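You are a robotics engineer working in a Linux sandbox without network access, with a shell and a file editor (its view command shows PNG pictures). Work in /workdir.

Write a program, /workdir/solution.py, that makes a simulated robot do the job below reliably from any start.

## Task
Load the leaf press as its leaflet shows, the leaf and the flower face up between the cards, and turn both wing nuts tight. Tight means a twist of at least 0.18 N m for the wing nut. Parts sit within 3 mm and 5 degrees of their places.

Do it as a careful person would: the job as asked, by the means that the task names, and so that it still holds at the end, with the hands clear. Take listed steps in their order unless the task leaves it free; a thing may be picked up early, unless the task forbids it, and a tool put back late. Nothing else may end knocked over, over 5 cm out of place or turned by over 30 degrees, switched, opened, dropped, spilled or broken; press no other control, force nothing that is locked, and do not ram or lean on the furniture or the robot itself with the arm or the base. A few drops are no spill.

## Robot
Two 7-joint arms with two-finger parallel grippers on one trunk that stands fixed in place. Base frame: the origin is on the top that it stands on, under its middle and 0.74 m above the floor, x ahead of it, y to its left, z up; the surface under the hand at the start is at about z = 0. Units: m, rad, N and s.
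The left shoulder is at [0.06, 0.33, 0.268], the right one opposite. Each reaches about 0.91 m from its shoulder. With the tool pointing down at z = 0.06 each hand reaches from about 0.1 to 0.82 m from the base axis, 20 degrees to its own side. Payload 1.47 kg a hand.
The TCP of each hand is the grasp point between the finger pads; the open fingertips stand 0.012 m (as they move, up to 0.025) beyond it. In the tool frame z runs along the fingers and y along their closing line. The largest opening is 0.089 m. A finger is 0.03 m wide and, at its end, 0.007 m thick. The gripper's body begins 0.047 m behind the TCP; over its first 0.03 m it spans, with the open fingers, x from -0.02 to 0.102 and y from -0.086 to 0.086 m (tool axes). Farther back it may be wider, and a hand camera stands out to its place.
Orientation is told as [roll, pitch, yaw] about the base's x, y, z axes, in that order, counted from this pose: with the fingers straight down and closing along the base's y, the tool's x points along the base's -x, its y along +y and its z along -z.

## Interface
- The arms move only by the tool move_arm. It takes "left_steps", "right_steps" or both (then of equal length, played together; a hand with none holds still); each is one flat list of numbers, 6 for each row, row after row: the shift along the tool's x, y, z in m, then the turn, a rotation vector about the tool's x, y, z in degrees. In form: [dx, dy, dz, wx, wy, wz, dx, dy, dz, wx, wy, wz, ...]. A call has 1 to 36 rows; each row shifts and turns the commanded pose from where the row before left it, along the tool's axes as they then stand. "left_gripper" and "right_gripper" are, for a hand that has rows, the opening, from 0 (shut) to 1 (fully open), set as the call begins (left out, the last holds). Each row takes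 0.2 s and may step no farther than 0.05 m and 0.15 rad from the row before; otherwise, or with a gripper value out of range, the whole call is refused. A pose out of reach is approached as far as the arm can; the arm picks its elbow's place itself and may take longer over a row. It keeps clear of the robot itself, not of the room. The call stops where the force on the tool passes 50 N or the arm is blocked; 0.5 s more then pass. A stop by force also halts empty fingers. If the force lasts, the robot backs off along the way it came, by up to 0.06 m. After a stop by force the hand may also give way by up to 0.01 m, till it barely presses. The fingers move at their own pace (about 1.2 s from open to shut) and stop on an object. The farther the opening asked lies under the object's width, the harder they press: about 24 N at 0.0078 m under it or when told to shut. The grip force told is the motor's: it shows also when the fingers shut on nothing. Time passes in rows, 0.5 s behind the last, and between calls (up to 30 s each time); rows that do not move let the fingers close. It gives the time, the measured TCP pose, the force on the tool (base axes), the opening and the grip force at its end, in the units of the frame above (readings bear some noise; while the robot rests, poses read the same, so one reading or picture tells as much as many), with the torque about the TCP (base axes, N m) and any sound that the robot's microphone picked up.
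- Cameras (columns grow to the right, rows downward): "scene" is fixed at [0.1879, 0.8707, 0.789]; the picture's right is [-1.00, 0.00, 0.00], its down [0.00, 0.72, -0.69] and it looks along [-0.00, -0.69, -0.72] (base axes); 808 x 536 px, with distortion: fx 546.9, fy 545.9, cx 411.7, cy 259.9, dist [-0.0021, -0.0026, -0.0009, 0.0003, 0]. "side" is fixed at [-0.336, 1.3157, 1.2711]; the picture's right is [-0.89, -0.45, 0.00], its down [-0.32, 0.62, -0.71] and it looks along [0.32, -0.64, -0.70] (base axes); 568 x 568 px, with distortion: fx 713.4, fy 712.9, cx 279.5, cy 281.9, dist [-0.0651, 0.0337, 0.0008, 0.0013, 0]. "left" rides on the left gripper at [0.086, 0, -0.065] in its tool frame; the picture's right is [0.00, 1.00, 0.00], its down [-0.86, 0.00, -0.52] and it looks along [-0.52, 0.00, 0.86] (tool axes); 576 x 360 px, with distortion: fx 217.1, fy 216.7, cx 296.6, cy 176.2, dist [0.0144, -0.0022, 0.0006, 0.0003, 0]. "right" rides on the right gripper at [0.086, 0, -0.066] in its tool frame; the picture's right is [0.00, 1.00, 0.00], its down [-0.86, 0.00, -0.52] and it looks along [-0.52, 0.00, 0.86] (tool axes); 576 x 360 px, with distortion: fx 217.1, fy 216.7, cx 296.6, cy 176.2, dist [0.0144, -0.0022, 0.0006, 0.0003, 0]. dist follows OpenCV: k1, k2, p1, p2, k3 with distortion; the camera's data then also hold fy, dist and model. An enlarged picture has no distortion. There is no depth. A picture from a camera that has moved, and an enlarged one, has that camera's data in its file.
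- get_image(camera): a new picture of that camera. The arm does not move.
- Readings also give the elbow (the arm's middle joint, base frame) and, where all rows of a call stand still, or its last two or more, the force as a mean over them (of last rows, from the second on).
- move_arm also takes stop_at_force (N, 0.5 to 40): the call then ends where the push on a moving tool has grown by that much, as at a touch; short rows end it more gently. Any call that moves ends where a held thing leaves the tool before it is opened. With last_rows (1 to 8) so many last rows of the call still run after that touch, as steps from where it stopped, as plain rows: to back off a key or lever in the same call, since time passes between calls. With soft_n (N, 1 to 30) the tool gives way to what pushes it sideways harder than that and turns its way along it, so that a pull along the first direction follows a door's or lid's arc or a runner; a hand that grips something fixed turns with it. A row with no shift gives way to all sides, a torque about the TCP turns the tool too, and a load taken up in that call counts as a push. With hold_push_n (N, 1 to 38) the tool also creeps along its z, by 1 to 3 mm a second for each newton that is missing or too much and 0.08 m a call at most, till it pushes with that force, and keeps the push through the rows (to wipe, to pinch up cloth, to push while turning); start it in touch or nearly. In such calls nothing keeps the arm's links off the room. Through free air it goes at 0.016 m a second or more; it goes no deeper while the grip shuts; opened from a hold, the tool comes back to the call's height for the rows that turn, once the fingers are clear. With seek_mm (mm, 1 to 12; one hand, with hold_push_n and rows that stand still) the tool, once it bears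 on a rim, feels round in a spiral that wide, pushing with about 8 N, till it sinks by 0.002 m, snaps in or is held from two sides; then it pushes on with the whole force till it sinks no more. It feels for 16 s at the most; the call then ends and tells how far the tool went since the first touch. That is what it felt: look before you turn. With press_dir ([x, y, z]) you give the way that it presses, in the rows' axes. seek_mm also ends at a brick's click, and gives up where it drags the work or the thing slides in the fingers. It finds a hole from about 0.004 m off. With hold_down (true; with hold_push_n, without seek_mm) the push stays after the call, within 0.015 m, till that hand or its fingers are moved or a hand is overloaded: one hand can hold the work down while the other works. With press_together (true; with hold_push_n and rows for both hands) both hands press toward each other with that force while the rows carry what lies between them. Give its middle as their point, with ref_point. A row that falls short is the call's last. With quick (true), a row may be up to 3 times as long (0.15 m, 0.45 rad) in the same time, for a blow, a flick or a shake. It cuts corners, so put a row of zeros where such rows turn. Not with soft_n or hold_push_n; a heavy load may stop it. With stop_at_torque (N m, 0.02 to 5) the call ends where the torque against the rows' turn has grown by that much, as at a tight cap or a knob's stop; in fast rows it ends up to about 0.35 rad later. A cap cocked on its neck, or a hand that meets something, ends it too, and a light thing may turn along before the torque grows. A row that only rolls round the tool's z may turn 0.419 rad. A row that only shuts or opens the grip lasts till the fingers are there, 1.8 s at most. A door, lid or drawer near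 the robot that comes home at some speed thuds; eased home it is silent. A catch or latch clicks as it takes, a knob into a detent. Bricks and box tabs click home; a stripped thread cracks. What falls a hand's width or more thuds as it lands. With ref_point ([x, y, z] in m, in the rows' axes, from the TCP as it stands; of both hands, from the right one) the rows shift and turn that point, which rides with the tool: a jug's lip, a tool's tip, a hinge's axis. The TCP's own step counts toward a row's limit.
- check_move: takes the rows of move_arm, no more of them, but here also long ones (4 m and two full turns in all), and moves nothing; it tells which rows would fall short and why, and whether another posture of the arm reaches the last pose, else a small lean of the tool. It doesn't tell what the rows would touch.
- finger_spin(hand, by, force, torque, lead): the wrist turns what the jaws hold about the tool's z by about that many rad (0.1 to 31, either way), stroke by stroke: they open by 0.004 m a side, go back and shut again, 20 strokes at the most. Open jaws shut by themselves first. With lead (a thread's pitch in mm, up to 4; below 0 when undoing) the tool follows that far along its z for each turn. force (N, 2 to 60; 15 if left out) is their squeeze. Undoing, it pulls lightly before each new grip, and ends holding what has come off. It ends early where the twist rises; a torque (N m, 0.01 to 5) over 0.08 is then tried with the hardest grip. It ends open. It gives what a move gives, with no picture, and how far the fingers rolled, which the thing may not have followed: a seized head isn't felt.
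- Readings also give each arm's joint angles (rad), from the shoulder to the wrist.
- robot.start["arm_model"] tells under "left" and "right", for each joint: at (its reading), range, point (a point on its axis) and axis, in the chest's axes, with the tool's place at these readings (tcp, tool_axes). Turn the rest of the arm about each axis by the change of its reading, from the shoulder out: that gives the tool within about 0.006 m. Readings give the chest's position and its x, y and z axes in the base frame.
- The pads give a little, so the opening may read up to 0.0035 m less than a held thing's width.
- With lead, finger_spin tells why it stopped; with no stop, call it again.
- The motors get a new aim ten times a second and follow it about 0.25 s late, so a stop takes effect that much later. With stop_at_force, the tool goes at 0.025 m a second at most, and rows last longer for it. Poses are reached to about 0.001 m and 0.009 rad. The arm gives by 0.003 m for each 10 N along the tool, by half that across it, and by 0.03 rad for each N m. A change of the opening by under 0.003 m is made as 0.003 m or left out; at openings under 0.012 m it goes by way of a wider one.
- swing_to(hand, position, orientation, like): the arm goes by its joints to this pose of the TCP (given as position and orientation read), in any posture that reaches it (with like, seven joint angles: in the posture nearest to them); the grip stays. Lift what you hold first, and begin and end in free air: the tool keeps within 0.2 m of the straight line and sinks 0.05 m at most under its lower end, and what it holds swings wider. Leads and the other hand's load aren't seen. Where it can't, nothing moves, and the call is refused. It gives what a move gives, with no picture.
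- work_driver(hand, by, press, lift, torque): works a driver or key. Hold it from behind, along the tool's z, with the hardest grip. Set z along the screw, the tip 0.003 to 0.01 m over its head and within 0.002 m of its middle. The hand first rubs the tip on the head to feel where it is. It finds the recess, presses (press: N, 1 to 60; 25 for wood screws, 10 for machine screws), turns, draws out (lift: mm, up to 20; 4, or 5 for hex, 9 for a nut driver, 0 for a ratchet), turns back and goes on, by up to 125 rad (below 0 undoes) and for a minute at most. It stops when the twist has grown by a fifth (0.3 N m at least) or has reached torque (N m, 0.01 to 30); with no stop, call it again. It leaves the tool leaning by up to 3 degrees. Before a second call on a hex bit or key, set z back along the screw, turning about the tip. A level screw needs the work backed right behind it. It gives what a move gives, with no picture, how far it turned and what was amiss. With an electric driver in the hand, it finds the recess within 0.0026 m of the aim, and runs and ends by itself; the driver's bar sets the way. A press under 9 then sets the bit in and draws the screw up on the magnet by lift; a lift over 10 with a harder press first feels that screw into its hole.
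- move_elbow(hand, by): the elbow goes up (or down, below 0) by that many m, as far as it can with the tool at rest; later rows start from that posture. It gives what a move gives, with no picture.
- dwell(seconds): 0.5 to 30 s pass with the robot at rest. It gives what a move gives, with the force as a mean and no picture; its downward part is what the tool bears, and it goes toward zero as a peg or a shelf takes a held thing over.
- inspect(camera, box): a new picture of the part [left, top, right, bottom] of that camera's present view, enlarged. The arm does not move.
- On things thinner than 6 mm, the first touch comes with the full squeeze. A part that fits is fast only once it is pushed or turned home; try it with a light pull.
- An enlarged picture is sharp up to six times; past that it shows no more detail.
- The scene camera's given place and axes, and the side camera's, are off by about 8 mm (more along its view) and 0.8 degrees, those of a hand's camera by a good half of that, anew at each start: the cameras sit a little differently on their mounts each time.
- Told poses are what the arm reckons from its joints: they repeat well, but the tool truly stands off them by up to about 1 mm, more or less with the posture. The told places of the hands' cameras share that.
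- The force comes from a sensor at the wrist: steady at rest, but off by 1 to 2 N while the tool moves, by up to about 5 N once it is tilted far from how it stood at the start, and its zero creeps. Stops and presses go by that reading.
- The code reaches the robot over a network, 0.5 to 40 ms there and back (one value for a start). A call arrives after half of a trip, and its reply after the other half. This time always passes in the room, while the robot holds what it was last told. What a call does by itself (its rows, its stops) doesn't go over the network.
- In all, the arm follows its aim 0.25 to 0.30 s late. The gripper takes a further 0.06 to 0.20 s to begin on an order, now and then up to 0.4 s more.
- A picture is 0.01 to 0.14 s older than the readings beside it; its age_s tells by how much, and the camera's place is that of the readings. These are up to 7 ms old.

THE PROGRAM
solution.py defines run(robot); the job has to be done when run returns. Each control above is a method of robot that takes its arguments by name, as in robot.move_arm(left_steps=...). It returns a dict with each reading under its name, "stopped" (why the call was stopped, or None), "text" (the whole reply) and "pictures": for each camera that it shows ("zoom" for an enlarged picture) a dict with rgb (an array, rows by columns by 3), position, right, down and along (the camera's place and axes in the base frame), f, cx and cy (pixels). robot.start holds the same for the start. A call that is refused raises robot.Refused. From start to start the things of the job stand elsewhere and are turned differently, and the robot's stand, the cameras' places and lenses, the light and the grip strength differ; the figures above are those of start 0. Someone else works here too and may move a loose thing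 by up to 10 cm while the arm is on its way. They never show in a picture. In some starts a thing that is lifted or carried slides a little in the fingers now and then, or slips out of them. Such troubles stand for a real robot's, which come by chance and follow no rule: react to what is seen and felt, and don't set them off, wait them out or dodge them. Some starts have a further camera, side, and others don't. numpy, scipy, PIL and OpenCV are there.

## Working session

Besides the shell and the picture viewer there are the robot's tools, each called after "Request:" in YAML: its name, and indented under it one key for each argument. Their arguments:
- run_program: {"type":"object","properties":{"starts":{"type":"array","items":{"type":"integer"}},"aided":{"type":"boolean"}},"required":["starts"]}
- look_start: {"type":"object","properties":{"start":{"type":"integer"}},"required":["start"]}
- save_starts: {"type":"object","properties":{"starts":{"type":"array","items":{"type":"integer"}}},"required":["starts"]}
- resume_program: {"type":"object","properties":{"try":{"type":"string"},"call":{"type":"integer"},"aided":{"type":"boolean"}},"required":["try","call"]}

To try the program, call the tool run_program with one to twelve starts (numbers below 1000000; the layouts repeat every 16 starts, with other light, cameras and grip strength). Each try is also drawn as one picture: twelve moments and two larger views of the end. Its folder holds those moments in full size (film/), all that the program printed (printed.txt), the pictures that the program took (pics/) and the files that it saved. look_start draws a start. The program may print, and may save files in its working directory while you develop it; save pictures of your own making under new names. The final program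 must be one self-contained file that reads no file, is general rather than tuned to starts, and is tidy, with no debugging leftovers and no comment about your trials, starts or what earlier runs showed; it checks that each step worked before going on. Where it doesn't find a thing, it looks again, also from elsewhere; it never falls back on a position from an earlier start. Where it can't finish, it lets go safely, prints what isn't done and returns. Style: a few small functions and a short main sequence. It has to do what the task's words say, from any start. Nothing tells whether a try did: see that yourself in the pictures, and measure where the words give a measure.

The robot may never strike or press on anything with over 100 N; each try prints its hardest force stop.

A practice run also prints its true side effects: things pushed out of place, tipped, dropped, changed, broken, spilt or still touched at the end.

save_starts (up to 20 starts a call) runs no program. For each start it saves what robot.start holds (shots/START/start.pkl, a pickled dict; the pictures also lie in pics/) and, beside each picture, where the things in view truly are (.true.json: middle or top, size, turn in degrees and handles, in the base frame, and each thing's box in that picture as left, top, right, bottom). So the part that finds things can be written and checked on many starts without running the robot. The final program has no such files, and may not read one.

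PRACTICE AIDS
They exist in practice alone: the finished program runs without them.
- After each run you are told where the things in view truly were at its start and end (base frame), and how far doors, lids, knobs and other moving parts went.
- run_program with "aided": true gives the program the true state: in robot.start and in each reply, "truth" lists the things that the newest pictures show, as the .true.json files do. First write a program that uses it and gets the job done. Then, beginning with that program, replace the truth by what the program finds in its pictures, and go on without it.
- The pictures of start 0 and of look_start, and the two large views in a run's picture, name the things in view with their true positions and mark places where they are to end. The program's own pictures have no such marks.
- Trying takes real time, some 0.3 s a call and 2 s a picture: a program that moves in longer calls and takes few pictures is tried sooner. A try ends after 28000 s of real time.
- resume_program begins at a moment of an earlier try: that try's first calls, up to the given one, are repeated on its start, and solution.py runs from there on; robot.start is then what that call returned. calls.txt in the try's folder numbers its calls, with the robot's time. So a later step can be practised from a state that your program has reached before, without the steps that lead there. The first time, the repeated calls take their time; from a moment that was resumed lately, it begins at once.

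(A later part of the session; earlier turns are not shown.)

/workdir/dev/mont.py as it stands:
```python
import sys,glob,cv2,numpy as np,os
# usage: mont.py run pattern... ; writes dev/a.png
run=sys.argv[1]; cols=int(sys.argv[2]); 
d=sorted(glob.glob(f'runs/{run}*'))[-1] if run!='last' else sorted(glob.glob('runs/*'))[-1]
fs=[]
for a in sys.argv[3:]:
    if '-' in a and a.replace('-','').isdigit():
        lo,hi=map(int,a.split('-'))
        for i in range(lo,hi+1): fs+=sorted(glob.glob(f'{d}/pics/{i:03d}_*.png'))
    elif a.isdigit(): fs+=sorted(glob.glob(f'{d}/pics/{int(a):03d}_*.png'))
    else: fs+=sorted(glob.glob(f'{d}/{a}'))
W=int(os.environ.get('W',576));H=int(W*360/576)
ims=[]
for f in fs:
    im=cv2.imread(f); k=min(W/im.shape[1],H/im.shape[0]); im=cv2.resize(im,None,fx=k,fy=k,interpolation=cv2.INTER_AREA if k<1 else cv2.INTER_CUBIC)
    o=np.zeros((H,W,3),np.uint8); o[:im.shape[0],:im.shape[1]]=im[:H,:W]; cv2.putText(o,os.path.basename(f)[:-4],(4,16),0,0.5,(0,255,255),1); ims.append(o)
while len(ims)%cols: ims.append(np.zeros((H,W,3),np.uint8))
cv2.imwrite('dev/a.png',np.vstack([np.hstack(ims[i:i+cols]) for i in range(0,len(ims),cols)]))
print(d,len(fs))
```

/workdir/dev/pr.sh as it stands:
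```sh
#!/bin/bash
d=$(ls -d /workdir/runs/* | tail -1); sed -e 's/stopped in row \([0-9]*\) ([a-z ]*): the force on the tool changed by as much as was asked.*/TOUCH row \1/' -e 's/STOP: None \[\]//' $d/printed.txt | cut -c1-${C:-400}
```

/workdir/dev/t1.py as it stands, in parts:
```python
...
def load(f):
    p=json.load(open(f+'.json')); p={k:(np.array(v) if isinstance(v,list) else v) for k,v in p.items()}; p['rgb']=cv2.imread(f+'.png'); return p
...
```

```bash
cd /workdir; C=250 dev/pr.sh | sed 's/ F .*w / /' ; python3 dev/mont.py last 3 1-199
```

```text
left go [ 0.3848 -0.0746  0.35   -3.1416] err [-0.1  0.   0.1] [0. 0. 0.] J [0.806, 0.147, 0.098, 1.513, -0.014, 1.482, -2.238] elb 0.5499 0.0888 0.0  []
left go [0.285 0.72  0.35  1.   ] err [-0.3  0.4  0.5] [-0.4747 -4.4469  1.5887] J [-0.407, -0.117, -0.6, 1.796, -0.063, 1.442, 0.005] elb 0.564 0.0888 0.0  []
right go [ 0.3701 -0.5232  0.35   -3.1426] err [ 0.2  0.4 -0.4] [0. 0. 0.] J [-1.028, -0.414, 0.372, 2.065, 0.148, 1.468, 2.442] elb 0.5561 0.0888 0.0  []
right go [ 0.285 -0.72   0.35  -1.   ] err [ 0.4 -0.1 -0.1] [-2.1619  3.3654  0.4073] J [-0.899, -0.094, -0.136, 1.796, -0.017, 1.44, -0.033] elb 0.565 0.0888 0.0  []
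left go [0.36 0.55 0.31 0.  ] err [-0.4  0.6 -0.3] [ 0.0008 -0.4671  3.5927] J [-0.152, -0.538, -0.436, 2.295, -0.138, 1.192, -0.504] elb 0.544 0.0888 0.1  []
left go [0.36 0.3  0.31 0.  ] err [0.4 0.7 0.2] [-0.0028  1.5329  3.5927] J [-0.01, -0.771, 0.087, 2.489, 0.052, 1.248, 0.049] elb 0.5151 0.0888 0.0  []
left go [0.36 0.05 0.31 0.  ] err [0.1 0.7 0.3] [-0.0028  1.5329  3.5927] J [0.073, -0.426, 0.621, 2.175, 0.145, 1.185, 0.625] elb 0.553 0.0888 0.0  []
left go [ 0.3     0.05    0.15   -0.0349] err [0.7 0.7 0.2] [-0.1072 -2.9981 -1.6861] J [0.15, -0.302, 0.7, 2.519, 0.248, 0.869, 0.628] elb 0.5601 0.0888 0.1  []
left go [ 0.3     0.05    0.15   -1.6057] err [ 0.8  0.3 -0.1] [ 1.8296 -5.0648  2.1053] J [0.389, -0.257, 0.468, 2.522, 0.147, 0.853, -0.859] elb 0.5631 0.0888 0.1  []
left go [ 0.3     0.05    0.15   -3.1765] err [1.  0.5 0. ] [3.0929 2.9042 6.9021] J [0.592, -0.234, 0.264, 2.517, 0.08, 0.855, -2.374] elb 0.565 0.0888 0.1  []
left go [ 0.3     0.05    0.09   -0.0349] err [0.9 0.5 0. ] [-1.9283  2.0692 -0.6841] J [0.274, -0.108, 0.592, 2.588, 0.105, 0.646, 0.745] elb 0.5642 0.0888 0.1  []
left go [ 0.24    0.0521  0.21   -0.0349] err [0.4634 0.606  0.5   ] [-1.9283  2.0692 -0.6841] J [0.349, -0.55, 0.576, 2.52, 0.325, 1.119, 0.674] elb 0.541 0.0888 0.1  []
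left go [0.33 0.1  0.33 0.  ] err [1.2 1.6 0.3] [0.     0.     3.5927] J [0.215, -0.463, 0.38, 2.154, 0.168, 1.422, 0.538] elb 0.5519 0.0888 0.0  []
left go [0.285 0.72  0.35  1.   ] err [-1.6  1.8  0.8] [0.     0.     3.5927] J [-0.304, -0.124, -0.696, 1.791, -0.08, 1.445, 0.017] elb 0.564 0.0888 0.1  []
right go [ 0.36 -0.55  0.31  0.  ] err [ 0.1  0.2 -0.1] [-4.9242 -0.4632 -2.462 ] J [-0.67, -0.48, -0.019, 2.3, 0.105, 1.185, -0.719] elb 0.5521 0.0888 0.0  []
right go [ 0.36 -0.3   0.31 -0.  ] err [ 0.3  0.2 -0.5] [-6.8937 -0.4616 -2.8098] J [-0.478, -0.859, 0.408, 2.478, 0.34, 1.312, -0.234] elb 0.4961 0.0888 0.0  []
right go [ 0.36 -0.05  0.31  0.  ] err [ 0.5 -0.1 -0.6] [-3.9403 -2.4639 -2.2921] J [-0.48, -0.735, 0.97, 2.147, 0.534, 1.316, 0.3] elb 0.5049 0.0888 0.0  []
right go [ 0.3     0.05    0.15   -0.0349] err [ 0.4 -0.5 -0.6] [-1.9989  0.0675  2.3139] J [-0.698, -0.654, 1.555, 2.19, 0.749, 1.101, 0.487] elb 0.501 0.0888 0.1  []
right go [0.3    0.05   0.15   1.5359] err [ 1.1 -0.4 -1. ] [ 0.      0.     -2.2971] J [-0.724, -0.264, 1.686, 2.232, 0.335, 0.906, -0.782] elb 0.5489 0.0888 0.1  []
right go [0.3    0.05   0.15   3.1067] err [ 0.2 -0.6 -1.2] [ 3.9976 -0.1398 -0.0934] J [-0.92, -0.094, 1.911, 2.246, 0.12, 0.866, -2.19] elb 0.5579 0.0888 0.1  []
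right go [ 0.3     0.05    0.09   -0.0349] err [ 0.2  0.  -0.7] [-0.9279  2.0345 -1.6851] J [-0.815, -0.731, 1.73, 2.231, 0.899, 1.004, 0.407] elb 0.4809 0.0888 0.0  []
right go [ 0.24    0.0521  0.21   -0.0349] err [ 0.3634  0.106  -0.9   ] [-0.0695 -1.9988  0.3139] J [-0.394, -0.733, 1.283, 2.192, 0.73, 1.288, 0.588] elb 0.496 0.0888 0.1  []
right go [ 0.33 -0.1   0.33  0.  ] err [ 0.4 -0.3 -1.1] [ 0.9934 -2.0033 -6.5917] J [-0.384, -0.677, 0.777, 2.136, 0.456, 1.529, 0.258] elb 0.52 0.0888 0.0  []
right go [ 0.285 -0.72   0.35  -1.   ] err [-1.4 -0.6 -0.4] [-1.6189  2.5257 -1.5927] J [-0.906, -0.096, -0.134, 1.798, -0.017, 1.438, -0.035] elb 0.5649 0.0888 0.0  []
runs/010_start12 16
```

View /workdir/dev/a.png

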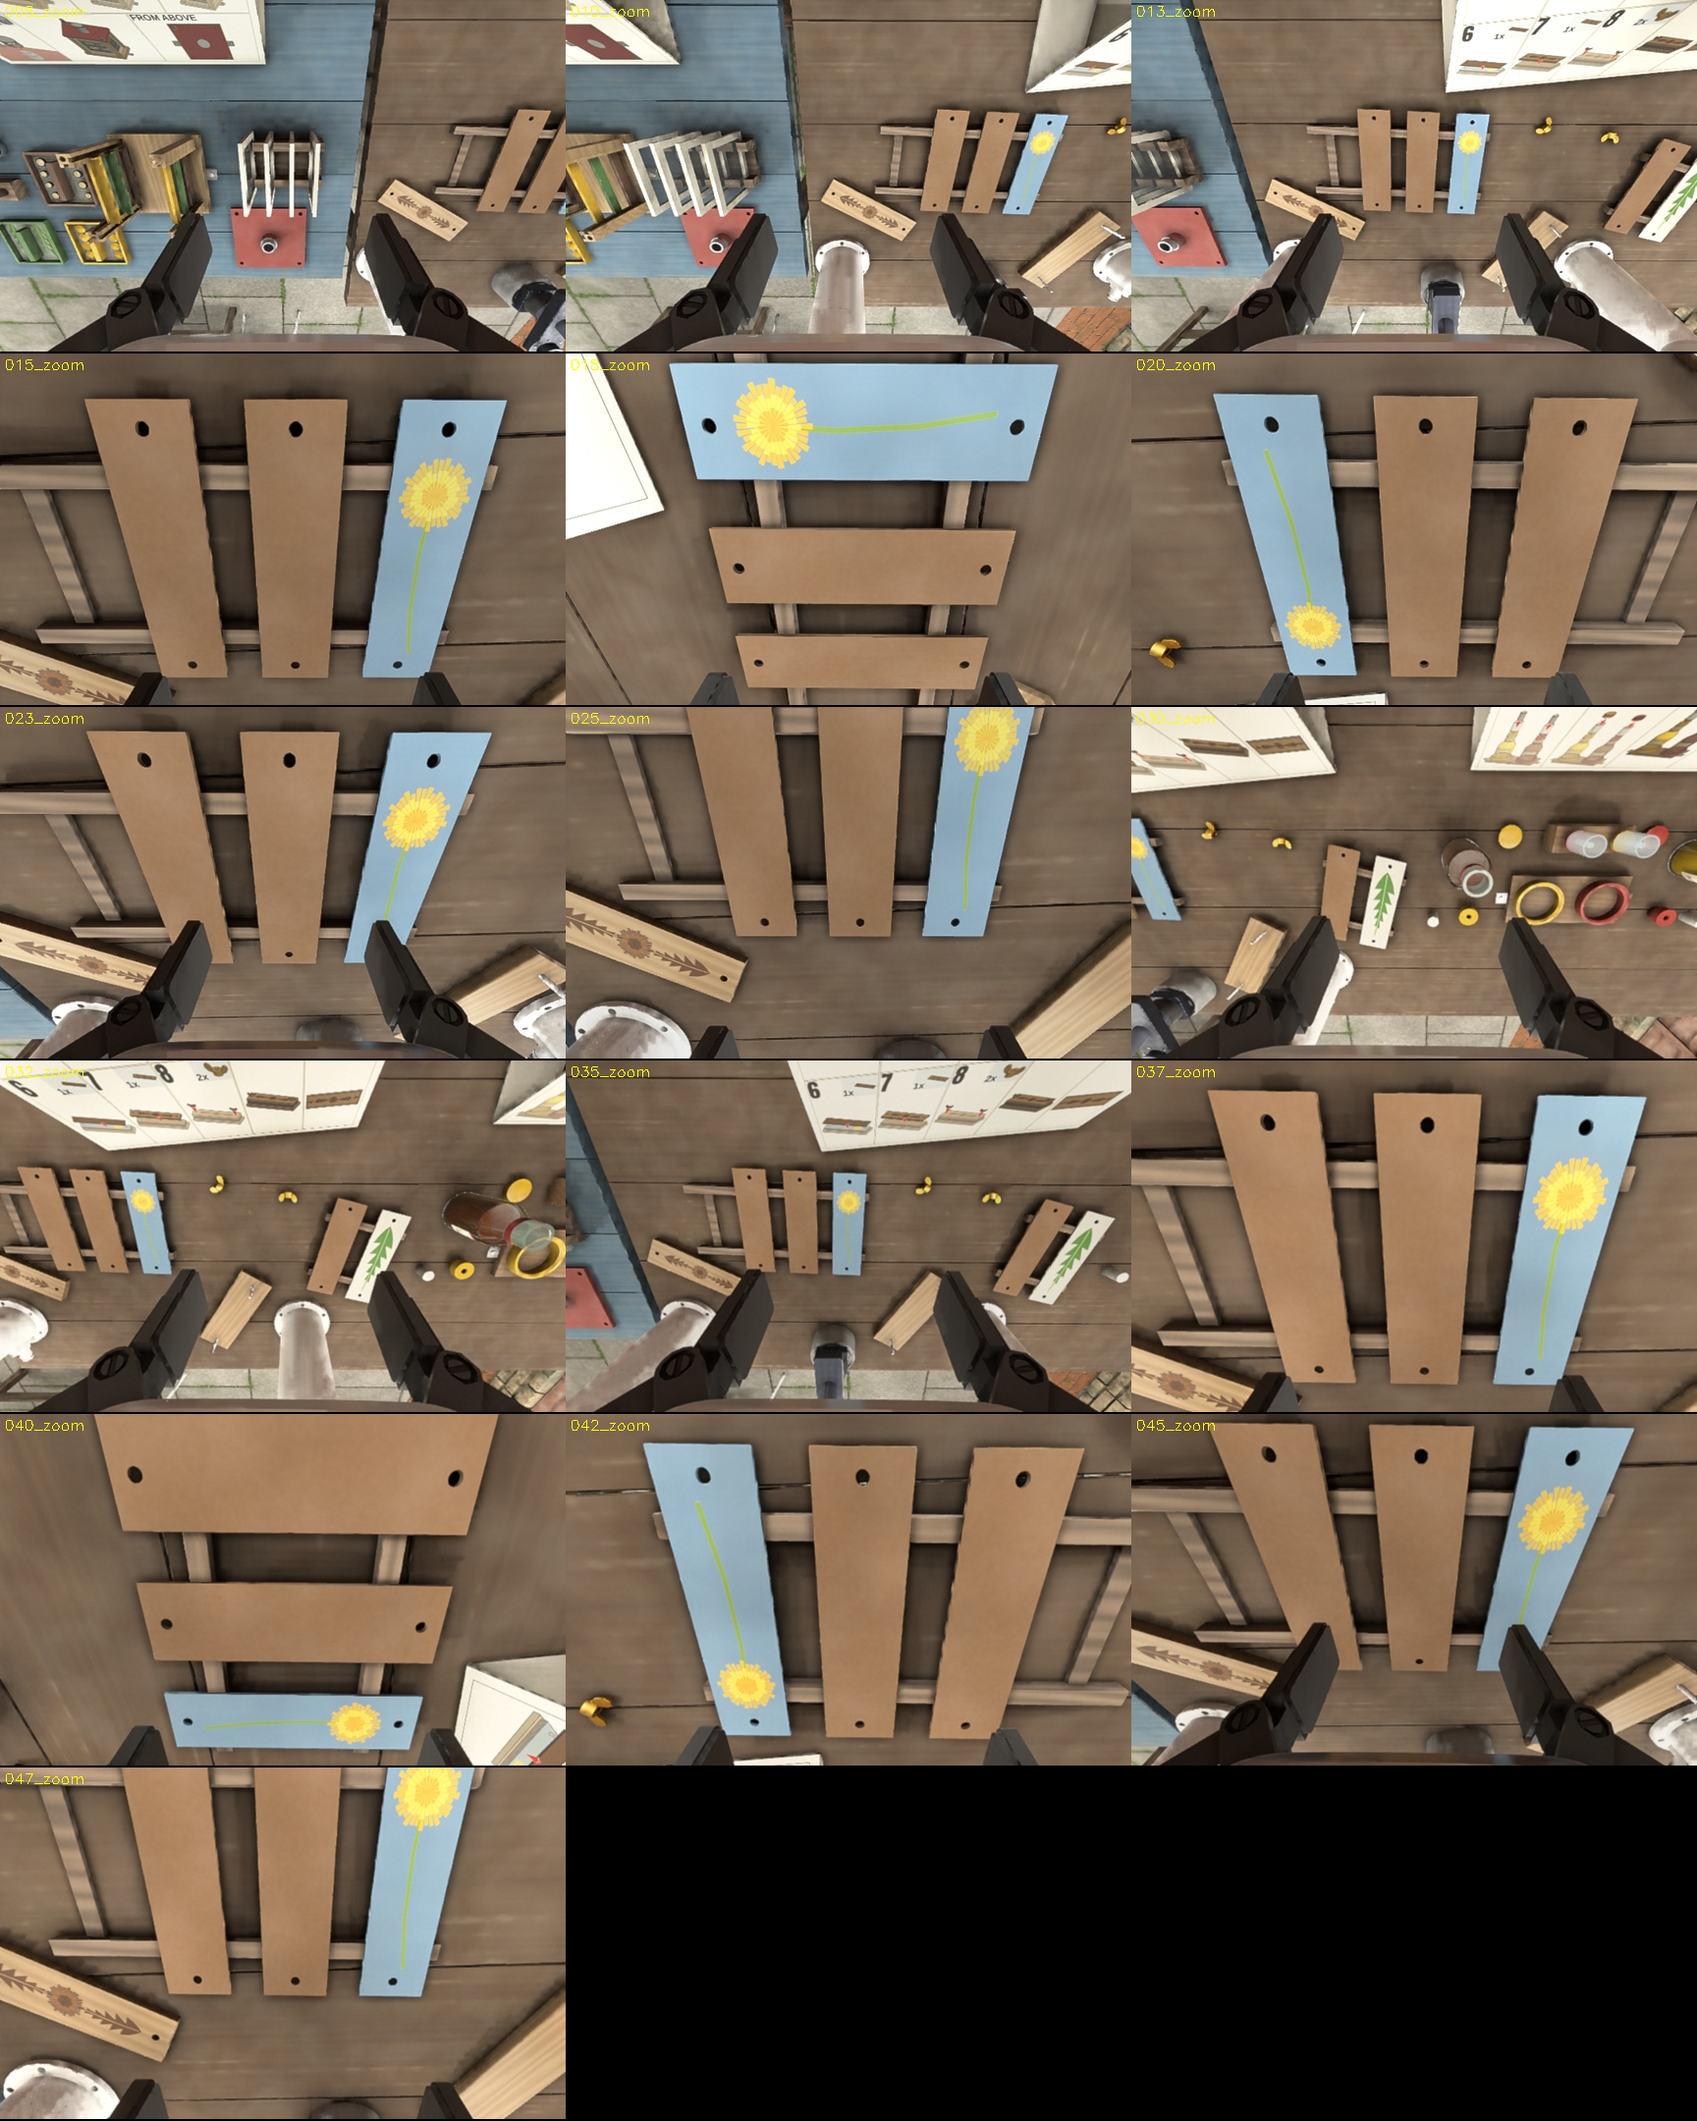

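```bash
cd /workdir; ls; ls dev runs; cat dev/lib1.py; cat solution.py | tail -70; cat dev/mont.py
```

```text
dev
pics
runs
shots
solution.py
start0
dev:
a.png
b.png
lib0.py
lib1.py
m0.png
m1.png
m2.png
m3.png
mont.py
pr.sh
t1.py
t2.py

runs:
002_start1
003_start8
004_start8
005_start0
006_start0
007_start0
008_start11
009_start12
010_start12
import numpy as np, cv2, pickle, time, os
from scipy.spatial.transform import Rotation as Rot
np.set_printoptions(precision=4,suppress=True,linewidth=160)
PI=np.pi; DOWN=np.array([0,0,-1.])
def wrap(a): return (a+PI)%(2*PI)-PI
def rigid(p=(0,0,0),rv=(0,0,0)):
    T=np.eye(4); T[:3,:3]=Rot.from_rotvec(rv).as_matrix(); T[:3,3]=p; return T
def hand_pose(p,az,lean=0.):
    return rigid(p,(0,0,az))@rigid(rv=(PI,0,0))@rigid(rv=(0,lean,0))
def split(T):
    z=T[:3,2]; ax=np.cross(DOWN,z); s=np.linalg.norm(ax)
    tilt=ax*(np.arctan2(s,-z[2])/max(s,1e-12))
    x=Rot.from_rotvec(-tilt).apply(T[:3,0])
    return np.r_[T[:3,3],np.arctan2(x[1],x[0]),tilt[:2]]
def join(q): return rigid(q[:3],(q[4],q[5],0))@hand_pose((0,0,0),q[3])
class Arm:
    def __init__(s,robot,side):
        s.robot,s.side=robot,side; s.sign=1 if side=='left' else -1
        s.r=robot.start; s.foot=np.array(robot.start['arm_model'][side]['point'][0][:2]); s.aim=s.pose()
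    def read(s,k): return s.r[s.side+'_'+k]
    def pose(s):
        return rigid(s.read('position'),Rot.from_euler('xyz',s.read('orientation')).as_rotvec())@np.diag([-1.,1,-1,1])
    def bearing(s,p): return np.arctan2(p[1]-s.foot[1],p[0]-s.foot[0])
    def coords(s,T,near=0.):
        q=split(T); b=s.bearing(q)+near; q[3]=b+wrap(q[3]-b); return q
    def rows(s,poses):
        out=[];A=s.aim
        for T in poses:
            D=np.linalg.inv(A)@T; out+=[*D[:3,3],*Rot.from_matrix(D[:3,:3]).as_rotvec(degrees=True)]; A=T
        return [float(v) for v in out]
    def go(s,T,grip=None,step=0.04,ang=0.13,rest=2,**kw):
        a=s.coords(s.aim,s.sign*s.read('joint angles')[6]); b=s.coords(T)
        n=int(max(1,np.ceil(np.linalg.norm((b-a)[:3])/step),np.ceil(np.linalg.norm((b-a)[3:])/ang)))
        P=[join(a+(b-a)*(i+1)/n) for i in range(n)]+[T]*rest
        if grip is not None: kw[s.side+'_gripper']=float(grip/0.089)
        for i in range(0,len(P),36):
            A=s.aim
            s.r=s.robot.move_arm(**{s.side+'_steps':s.rows(P[i:i+36])},**kw); s.aim=P[i:i+36][-1]
            if s.r['stopped']:
                d=T[:3,3]-A[:3,3]; d/=np.linalg.norm(d)+1e-12; s.aim=s.aim.copy(); s.aim[:3,3]=A[:3,3]+d*(d@(s.pose()[:3,3]-A[:3,3])); break
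        E=s.pose(); print(s.side,'go',b[:4],'err',(E[:3,3]-s.aim[:3,3])*1e3,Rot.from_matrix(E[:3,:3]@s.aim[:3,:3].T).as_rotvec()*1e3,'J',s.read('joint angles'),'elb',s.read('elbow')[2],'F',s.read('contact_force'),'w',s.read('grip_width'),s.read('gripper_force'),(s.r['stopped'] or '')[:40],extra(s.r))
    def grip(s,w): s.go(s.aim,grip=w,rest=0)
    def pic(s,box=None):
        g=s.robot.inspect(camera=s.side,box=[int(round(v)) for v in box]) if box is not None else s.robot.get_image(camera=s.side)
        p=dict(g['pictures']['zoom' if box is not None else s.side]); p['tool']=s.pose(); p['w']=s.read('grip_width'); p['side']=s.side; p['truth']=g.get('truth'); p['box']=box; return p
def extra(r):
    return [l[:150] for l in r['text'].split('\n') if not l.startswith(('t:','left_','right_','chest','stopped')) and 'joints allow' not in l]
def wrap(a): return (a+PI)%(2*PI)-PI
def rigid(p=(0,0,0),rv=(0,0,0)):
    T=np.eye(4); T[:3,:3]=Rot.from_rotvec(rv).as_matrix(); T[:3,3]=p; return T
def hand_pose(p,az,lean=0.):
    return rigid(p,(0,0,az))@rigid(rv=(PI,0,0))@rigid(rv=(0,lean,0))
def split(T):
    z=T[:3,2]; ax=np.cross(DOWN,z); s=np.linalg.norm(ax)
    tilt=ax*(np.arctan2(s,-z[2])/max(s,1e-12))
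    x=Rot.from_rotvec(-tilt).apply(T[:3,0])
    return np.r_[T[:3,3],np.arctan2(x[1],x[0]),tilt[:2]]
def join(q): return rigid(q[:3],(q[4],q[5],0))@hand_pose((0,0,0),q[3])
class Arm:
    def __init__(s,robot,side):
        s.robot,s.side=robot,side; s.sign=1 if side=='left' else -1
        s.r=robot.start; s.foot=np.array(robot.start['arm_model'][side]['point'][0][:2]); s.aim=s.pose()
    def read(s,k): return s.r[s.side+'_'+k]
    def pose(s):
        return rigid(s.read('position'),Rot.from_euler('xyz',s.read('orientation')).as_rotvec())@np.diag([-1.,1,-1,1])
    def bearing(s,p): return np.arctan2(p[1]-s.foot[1],p[0]-s.foot[0])
    def coords(s,T,near=0.):
        q=split(T); b=s.bearing(q)+near; q[3]=b+wrap(q[3]-b); return q
    def rows(s,poses):
        out=[];A=s.aim
        for T in poses:
            D=np.linalg.inv(A)@T; out+=[*D[:3,3],*Rot.from_matrix(D[:3,:3]).as_rotvec(degrees=True)]; A=T
        return [float(v) for v in out]
    def go(s,T,grip=None,step=0.04,ang=0.13,rest=2,**kw):
        a=s.coords(s.aim,s.sign*s.read('joint angles')[6]); b=s.coords(T)
        n=int(max(1,np.ceil(np.linalg.norm((b-a)[:3])/step),np.ceil(np.linalg.norm((b-a)[3:])/ang)))
        P=[join(a+(b-a)*(i+1)/n) for i in range(n)]+[T]*rest
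        if grip is not None: kw[s.side+'_gripper']=float(grip/0.089)
        for i in range(0,len(P),36):
            A=s.aim
            s.r=s.robot.move_arm(**{s.side+'_steps':s.rows(P[i:i+36])},**kw); s.aim=P[i:i+36][-1]
            if s.r['stopped']:
                d=T[:3,3]-A[:3,3]; d/=np.linalg.norm(d)+1e-12; s.aim=s.aim.copy(); s.aim[:3,3]=A[:3,3]+d*(d@(s.pose()[:3,3]-A[:3,3])); break
        E=s.pose(); print(s.side,'go',b[:4],'err',(E[:3,3]-s.aim[:3,3])*1e3,Rot.from_matrix(E[:3,:3]@s.aim[:3,:3].T).as_rotvec()*1e3,'J',s.read('joint angles'),'elb',s.read('elbow')[2],'F',s.read('contact_force'),'w',s.read('grip_width'),s.read('gripper_force'),(s.r['stopped'] or '')[:40],extra(s.r))
    def grip(s,w): s.go(s.aim,grip=w,rest=0)
    def pic(s,box=None):
        g=s.robot.inspect(camera=s.side,box=[int(round(v)) for v in box]) if box is not None else s.robot.get_image(camera=s.side)
        p=dict(g['pictures']['zoom' if box is not None else s.side]); p['tool']=s.pose(); p['w']=s.read('grip_width'); p['side']=s.side; p['truth']=g.get('truth'); p['box']=box; return p
def extra(r):
    return [l[:150] for l in r['text'].split('\n') if not l.startswith(('t:','left_','right_','chest','stopped')) and 'joints allow' not in l]
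def run(robot):
    L,R=Arm(robot,'left'),Arm(robot,'right'); out={'survey':[],'cal':[]}
    def park(a): a.go(hand_pose([0.285,a.sign*0.72,0.35],a.sign*1.0))
    for a in (L,R):
        T=a.aim.copy(); T[2,3]=0.35; a.go(T); park(a)
    for a in (L,R):
        for y in (0.55,0.3,0.05):
            a.go(hand_pose([0.36,a.sign*y,0.31],0,np.radians(10)))
            out['survey'].append(a.pic([0,0,576,360]))
        truth=out['survey'][-1]['truth']
        cand=[t for t in truth if t['name']=='corrugated card']
        t=min(cand,key=lambda t:abs(np.linalg.norm(np.array(t['centre'][:2])-a.foot)-0.35))
        c=np.array(t['centre']); az=np.radians(t['yaw']); 
        v=[]
        rel=wrap(az-a.bearing(c))
        for dz,daz,dx in ((0.15,0,0),(0.15,-np.sign(rel)*PI/2,0),(0.15,-np.sign(rel)*min(PI,2.6+abs(rel)),0),(0.09,0,0),(0.21,0,-0.06)):
            a.go(hand_pose([c[0]+dx*np.cos(az),c[1]+dx*np.sin(az),dz],az+daz)); v.append(a.pic([96,0,480,240]) if dz>0.1 else a.pic([0,0,576,360]))
        t=[t for t in truth if t['name']=='press base']
        if t:
            t=t[0]; c=np.array(t['centre']); az=np.radians(t['yaw']); 
            if abs(wrap(az-a.bearing(c)))>PI/2: az+=PI
            if np.linalg.norm(c[:2]-a.foot)>0.2 and c[0]>0.17:
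                a.go(hand_pose([0.3,c[1],0.2],az)); a.go(hand_pose([c[0],c[1],0.15],az)); v.append(a.pic([96,0,480,240]))
                a.go(hand_pose([c[0],c[1],0.1],az)); v.append(a.pic([240,0,336,60]))
        out['cal'].append(v)
        a.go(hand_pose([0.33,a.sign*0.1,0.33],0)); park(a)
    pickle.dump(out,open('data.pkl','wb'))
import sys,glob,cv2,numpy as np,os
# usage: mont.py run pattern... ; writes dev/a.png
run=sys.argv[1]; cols=int(sys.argv[2]); 
d=sorted(glob.glob(f'runs/{run}*'))[-1] if run!='last' else sorted(glob.glob('runs/*'))[-1]
fs=[]
for a in sys.argv[3:]:
    if '-' in a and a.replace('-','').isdigit():
        lo,hi=map(int,a.split('-'))
        for i in range(lo,hi+1): fs+=sorted(glob.glob(f'{d}/pics/{i:03d}_*.png'))
    elif a.isdigit(): fs+=sorted(glob.glob(f'{d}/pics/{int(a):03d}_*.png'))
    else: fs+=sorted(glob.glob(f'{d}/{a}'))
W=int(os.environ.get('W',576));H=int(W*360/576)
ims=[]
for f in fs:
    im=cv2.imread(f); k=min(W/im.shape[1],H/im.shape[0]); im=cv2.resize(im,None,fx=k,fy=k,interpolation=cv2.INTER_AREA if k<1 else cv2.INTER_CUBIC)
    o=np.zeros((H,W,3),np.uint8); o[:im.shape[0],:im.shape[1]]=im[:H,:W]; cv2.putText(o,os.path.basename(f)[:-4],(4,16),0,0.5,(0,255,255),1); ims.append(o)
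while len(ims)%cols: ims.append(np.zeros((H,W,3),np.uint8))
cv2.imwrite('dev/a.png',np.vstack([np.hstack(ims[i:i+cols]) for i in range(0,len(ims),cols)]))
print(d,len(fs))
```

View /workdir/start0/pics/000_scene.png

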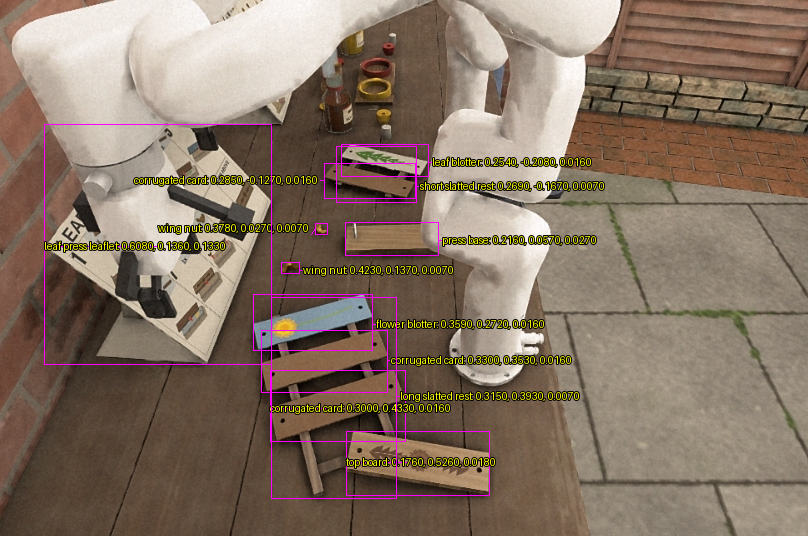

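```bash
cd /workdir; W=576 python dev/mont.py 010 3 1-30; ls runs/010_start12 runs/010_start12/pics | head -50; cat shots/0/*scene*.true.json shots/0/pics/*scene.true.json 2>/dev/null | python -c "
import sys,json
d=json.load(sys.stdin)
print(json.dumps(d)[:3000])"
```

```text
runs/010_start12 9
runs/010_start12:
calls.txt
data.pkl
film
film.png
pics
printed.txt
solution.py

runs/010_start12/pics:
000_left.json
000_left.png
000_right.json
000_right.png
000_scene.json
000_scene.png
000_side.json
000_side.png
008_zoom.json
008_zoom.png
010_zoom.json
010_zoom.png
013_zoom.json
013_zoom.png
015_zoom.json
015_zoom.png
018_zoom.json
018_zoom.png
020_zoom.json
020_zoom.png
023_zoom.json
023_zoom.png
025_zoom.json
025_zoom.png
030_zoom.json
030_zoom.png
032_zoom.json
032_zoom.png
035_zoom.json
035_zoom.png
037_zoom.json
037_zoom.png
040_zoom.json
040_zoom.png
042_zoom.json
042_zoom.png
045_zoom.json
045_zoom.png
047_zoom.json
047_zoom.png
{"time_s": 0.0, "things": [{"name": "press base", "centre": [0.216, 0.057, 0.027], "size": [0.21, 0.072, 0.054], "yaw": 2.0, "tilt": 0, "foot_top_z": [0.0, 0.054], "box": [345, 222, 438, 255]}, {"name": "corrugated card", "centre": [0.33, 0.353, 0.016], "size": [0.2, 0.056, 0.004], "yaw": 20.0, "tilt": 0, "foot_top_z": [0.014, 0.018], "box": [261, 330, 387, 392]}, {"name": "leaf blotter", "centre": [0.254, -0.208, 0.016], "size": [0.2, 0.056, 0.003], "yaw": -21.0, "tilt": 0, "foot_top_z": [0.014, 0.017], "box": [341, 144, 428, 176]}, {"name": "corrugated card", "centre": [0.3, 0.433, 0.016], "size": [0.2, 0.056, 0.004], "yaw": 20.0, "tilt": 0, "foot_top_z": [0.014, 0.018], "box": [270, 370, 405, 441]}, {"name": "flower blotter", "centre": [0.359, 0.272, 0.016], "size": [0.2, 0.056, 0.003], "yaw": 20.0, "tilt": 0, "foot_top_z": [0.014, 0.017],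 "box": [253, 294, 372, 350]}, {"name": "corrugated card", "centre": [0.285, -0.127, 0.016], "size": [0.2, 0.056, 0.004], "yaw": -21.0, "tilt": 0, "foot_top_z": [0.014, 0.018], "box": [324, 163, 415, 198]}, {"name": "top board", "centre": [0.176, 0.526, 0.018], "size": [0.2, 0.056, 0.012], "yaw": 174.0, "tilt": 7, "foot_top_z": [0.0, 0.036], "box": [346, 431, 489, 495]}, {"name": "wing nut", "centre": [0.423, 0.137, 0.007], "size": [0.033, 0.014, 0.018], "yaw": -157.0, "tilt": 90, "foot_top_z": [0.0, 0.014], "box": [281, 262, 299, 273]}, {"name": "wing nut", "centre": [0.378, 0.027, 0.007], "size": [0.033, 0.014, 0.018], "yaw": -50.0, "tilt": 90, "foot_top_z": [0.0, 0.014], "box": [315, 223, 327, 234]}, {"name": "leaf press leaflet", "centre": [0.608, 0.136, 0.133], "size": [0.42, 0.193, 0.265], "yaw": -94.0, "tilt": 0, "foot_top_z": [0.0, 0.265], "box": [44, 124, 271, 364]}, {"name": "long slatted rest", "centre": [0.315, 0.393, 0.007], "size": [0.33, 0.134, 0.014], "yaw": -70.0, "tilt": 0, "foot_top_z": [0.0, 0.014], "box": [271, 297, 396, 498]}, {"name": "short slatted rest", "centre": [0.269, -0.167, 0.007], "size": [0.158, 0.134, 0.014], "yaw": -111.0, "tilt": 0, "foot_top_z": [0.0, 0.014], "box": [336, 146, 416, 202]}, {"name": "mesh screen", "centre": [0.357, 0.761, 0.06], "size": [0.118, 0.006, 0.099], "yaw": 0.0, "tilt": 0, "foot_top_z": [0.01, 0.109]}, {"name": "mesh screen", "centre": [0.357, 0.797, 0.06], "size": [0.118, 0.006, 0.099], "yaw": 0.0, "tilt": 0, "foot_top_z": [0.01, 0.109]}]}
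```

```bash
cd /workdir; ls shots/0 shots/0/pics; cat > dev/lay.py <<'E'
import json,glob,numpy as np,cv2
def things(s):
    out={}
    for f in glob.glob(f'/workdir/shots/{s}/pics/*.true.json')+glob.glob(f'/workdir/shots/{s}/*.true.json'):
        for t in json.load(open(f))['things']:
            out[(t['name'],tuple(t['centre']))]=t
    return list(out.values())
if __name__=='__main__':
    ims=[]
    for s in range(16):
        im=np.full((330,660,3),255,np.uint8); k=380
        P=lambda p:(int(330-(p[1]-0.1)*k),int(300-p[0]*k))
        for t in things(s):
            a=np.radians(t['yaw']); c=np.array(t['centre'][:2]); u=np.array([np.cos(a),np.sin(a)]); v=np.array([-u[1],u[0]])
            pts=[P(c+u*i*t['size'][0]/2+v*j*t['size'][1]/2) for i,j in((1,1),(1,-1),(-1,-1),(-1,1))]
            col={'press base':(0,0,255),'corrugated card':(0,80,160),'leaf blotter':(0,160,0),'flower blotter':(255,100,0),'top board':(160,0,160),'wing nut':(0,180,220)}.get(t['name'],(0,0,0) if t['foot_top_z'][1]>0.06 else (180,180,180))
            cv2.polylines(im,[np.array(pts)],True,col,1,cv2.LINE_AA)
        for y in(0.33,-0.33):
            cv2.circle(im,P((0.06,y)),int(0.063*k),(0,0,0),1); cv2.circle(im,P((0.06,y)),int(0.18*k),(200,200,200),1)
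        cv2.circle(im,P((0,0)),int(0.05*k),(0,0,0),1)
        cv2.putText(im,str(s),(5,20),0,0.7,(0,0,0),2); ims.append(im[:,:])
    cv2.imwrite('/workdir/dev/a.png',np.vstack([np.hstack(ims[i:i+3]) if i<15 else np.hstack([ims[15]]+[ims[0]*0+255]*2) for i in range(0,16,3)]))
E
python dev/lay.py
```

```text
shots/0:
pics
start.pkl

shots/0/pics:
000_left.json
000_left.png
000_left.true.json
000_right.json
000_right.png
000_right.true.json
000_scene.json
000_scene.png
000_scene.true.json
000_side.json
000_side.png
000_side.true.json
```

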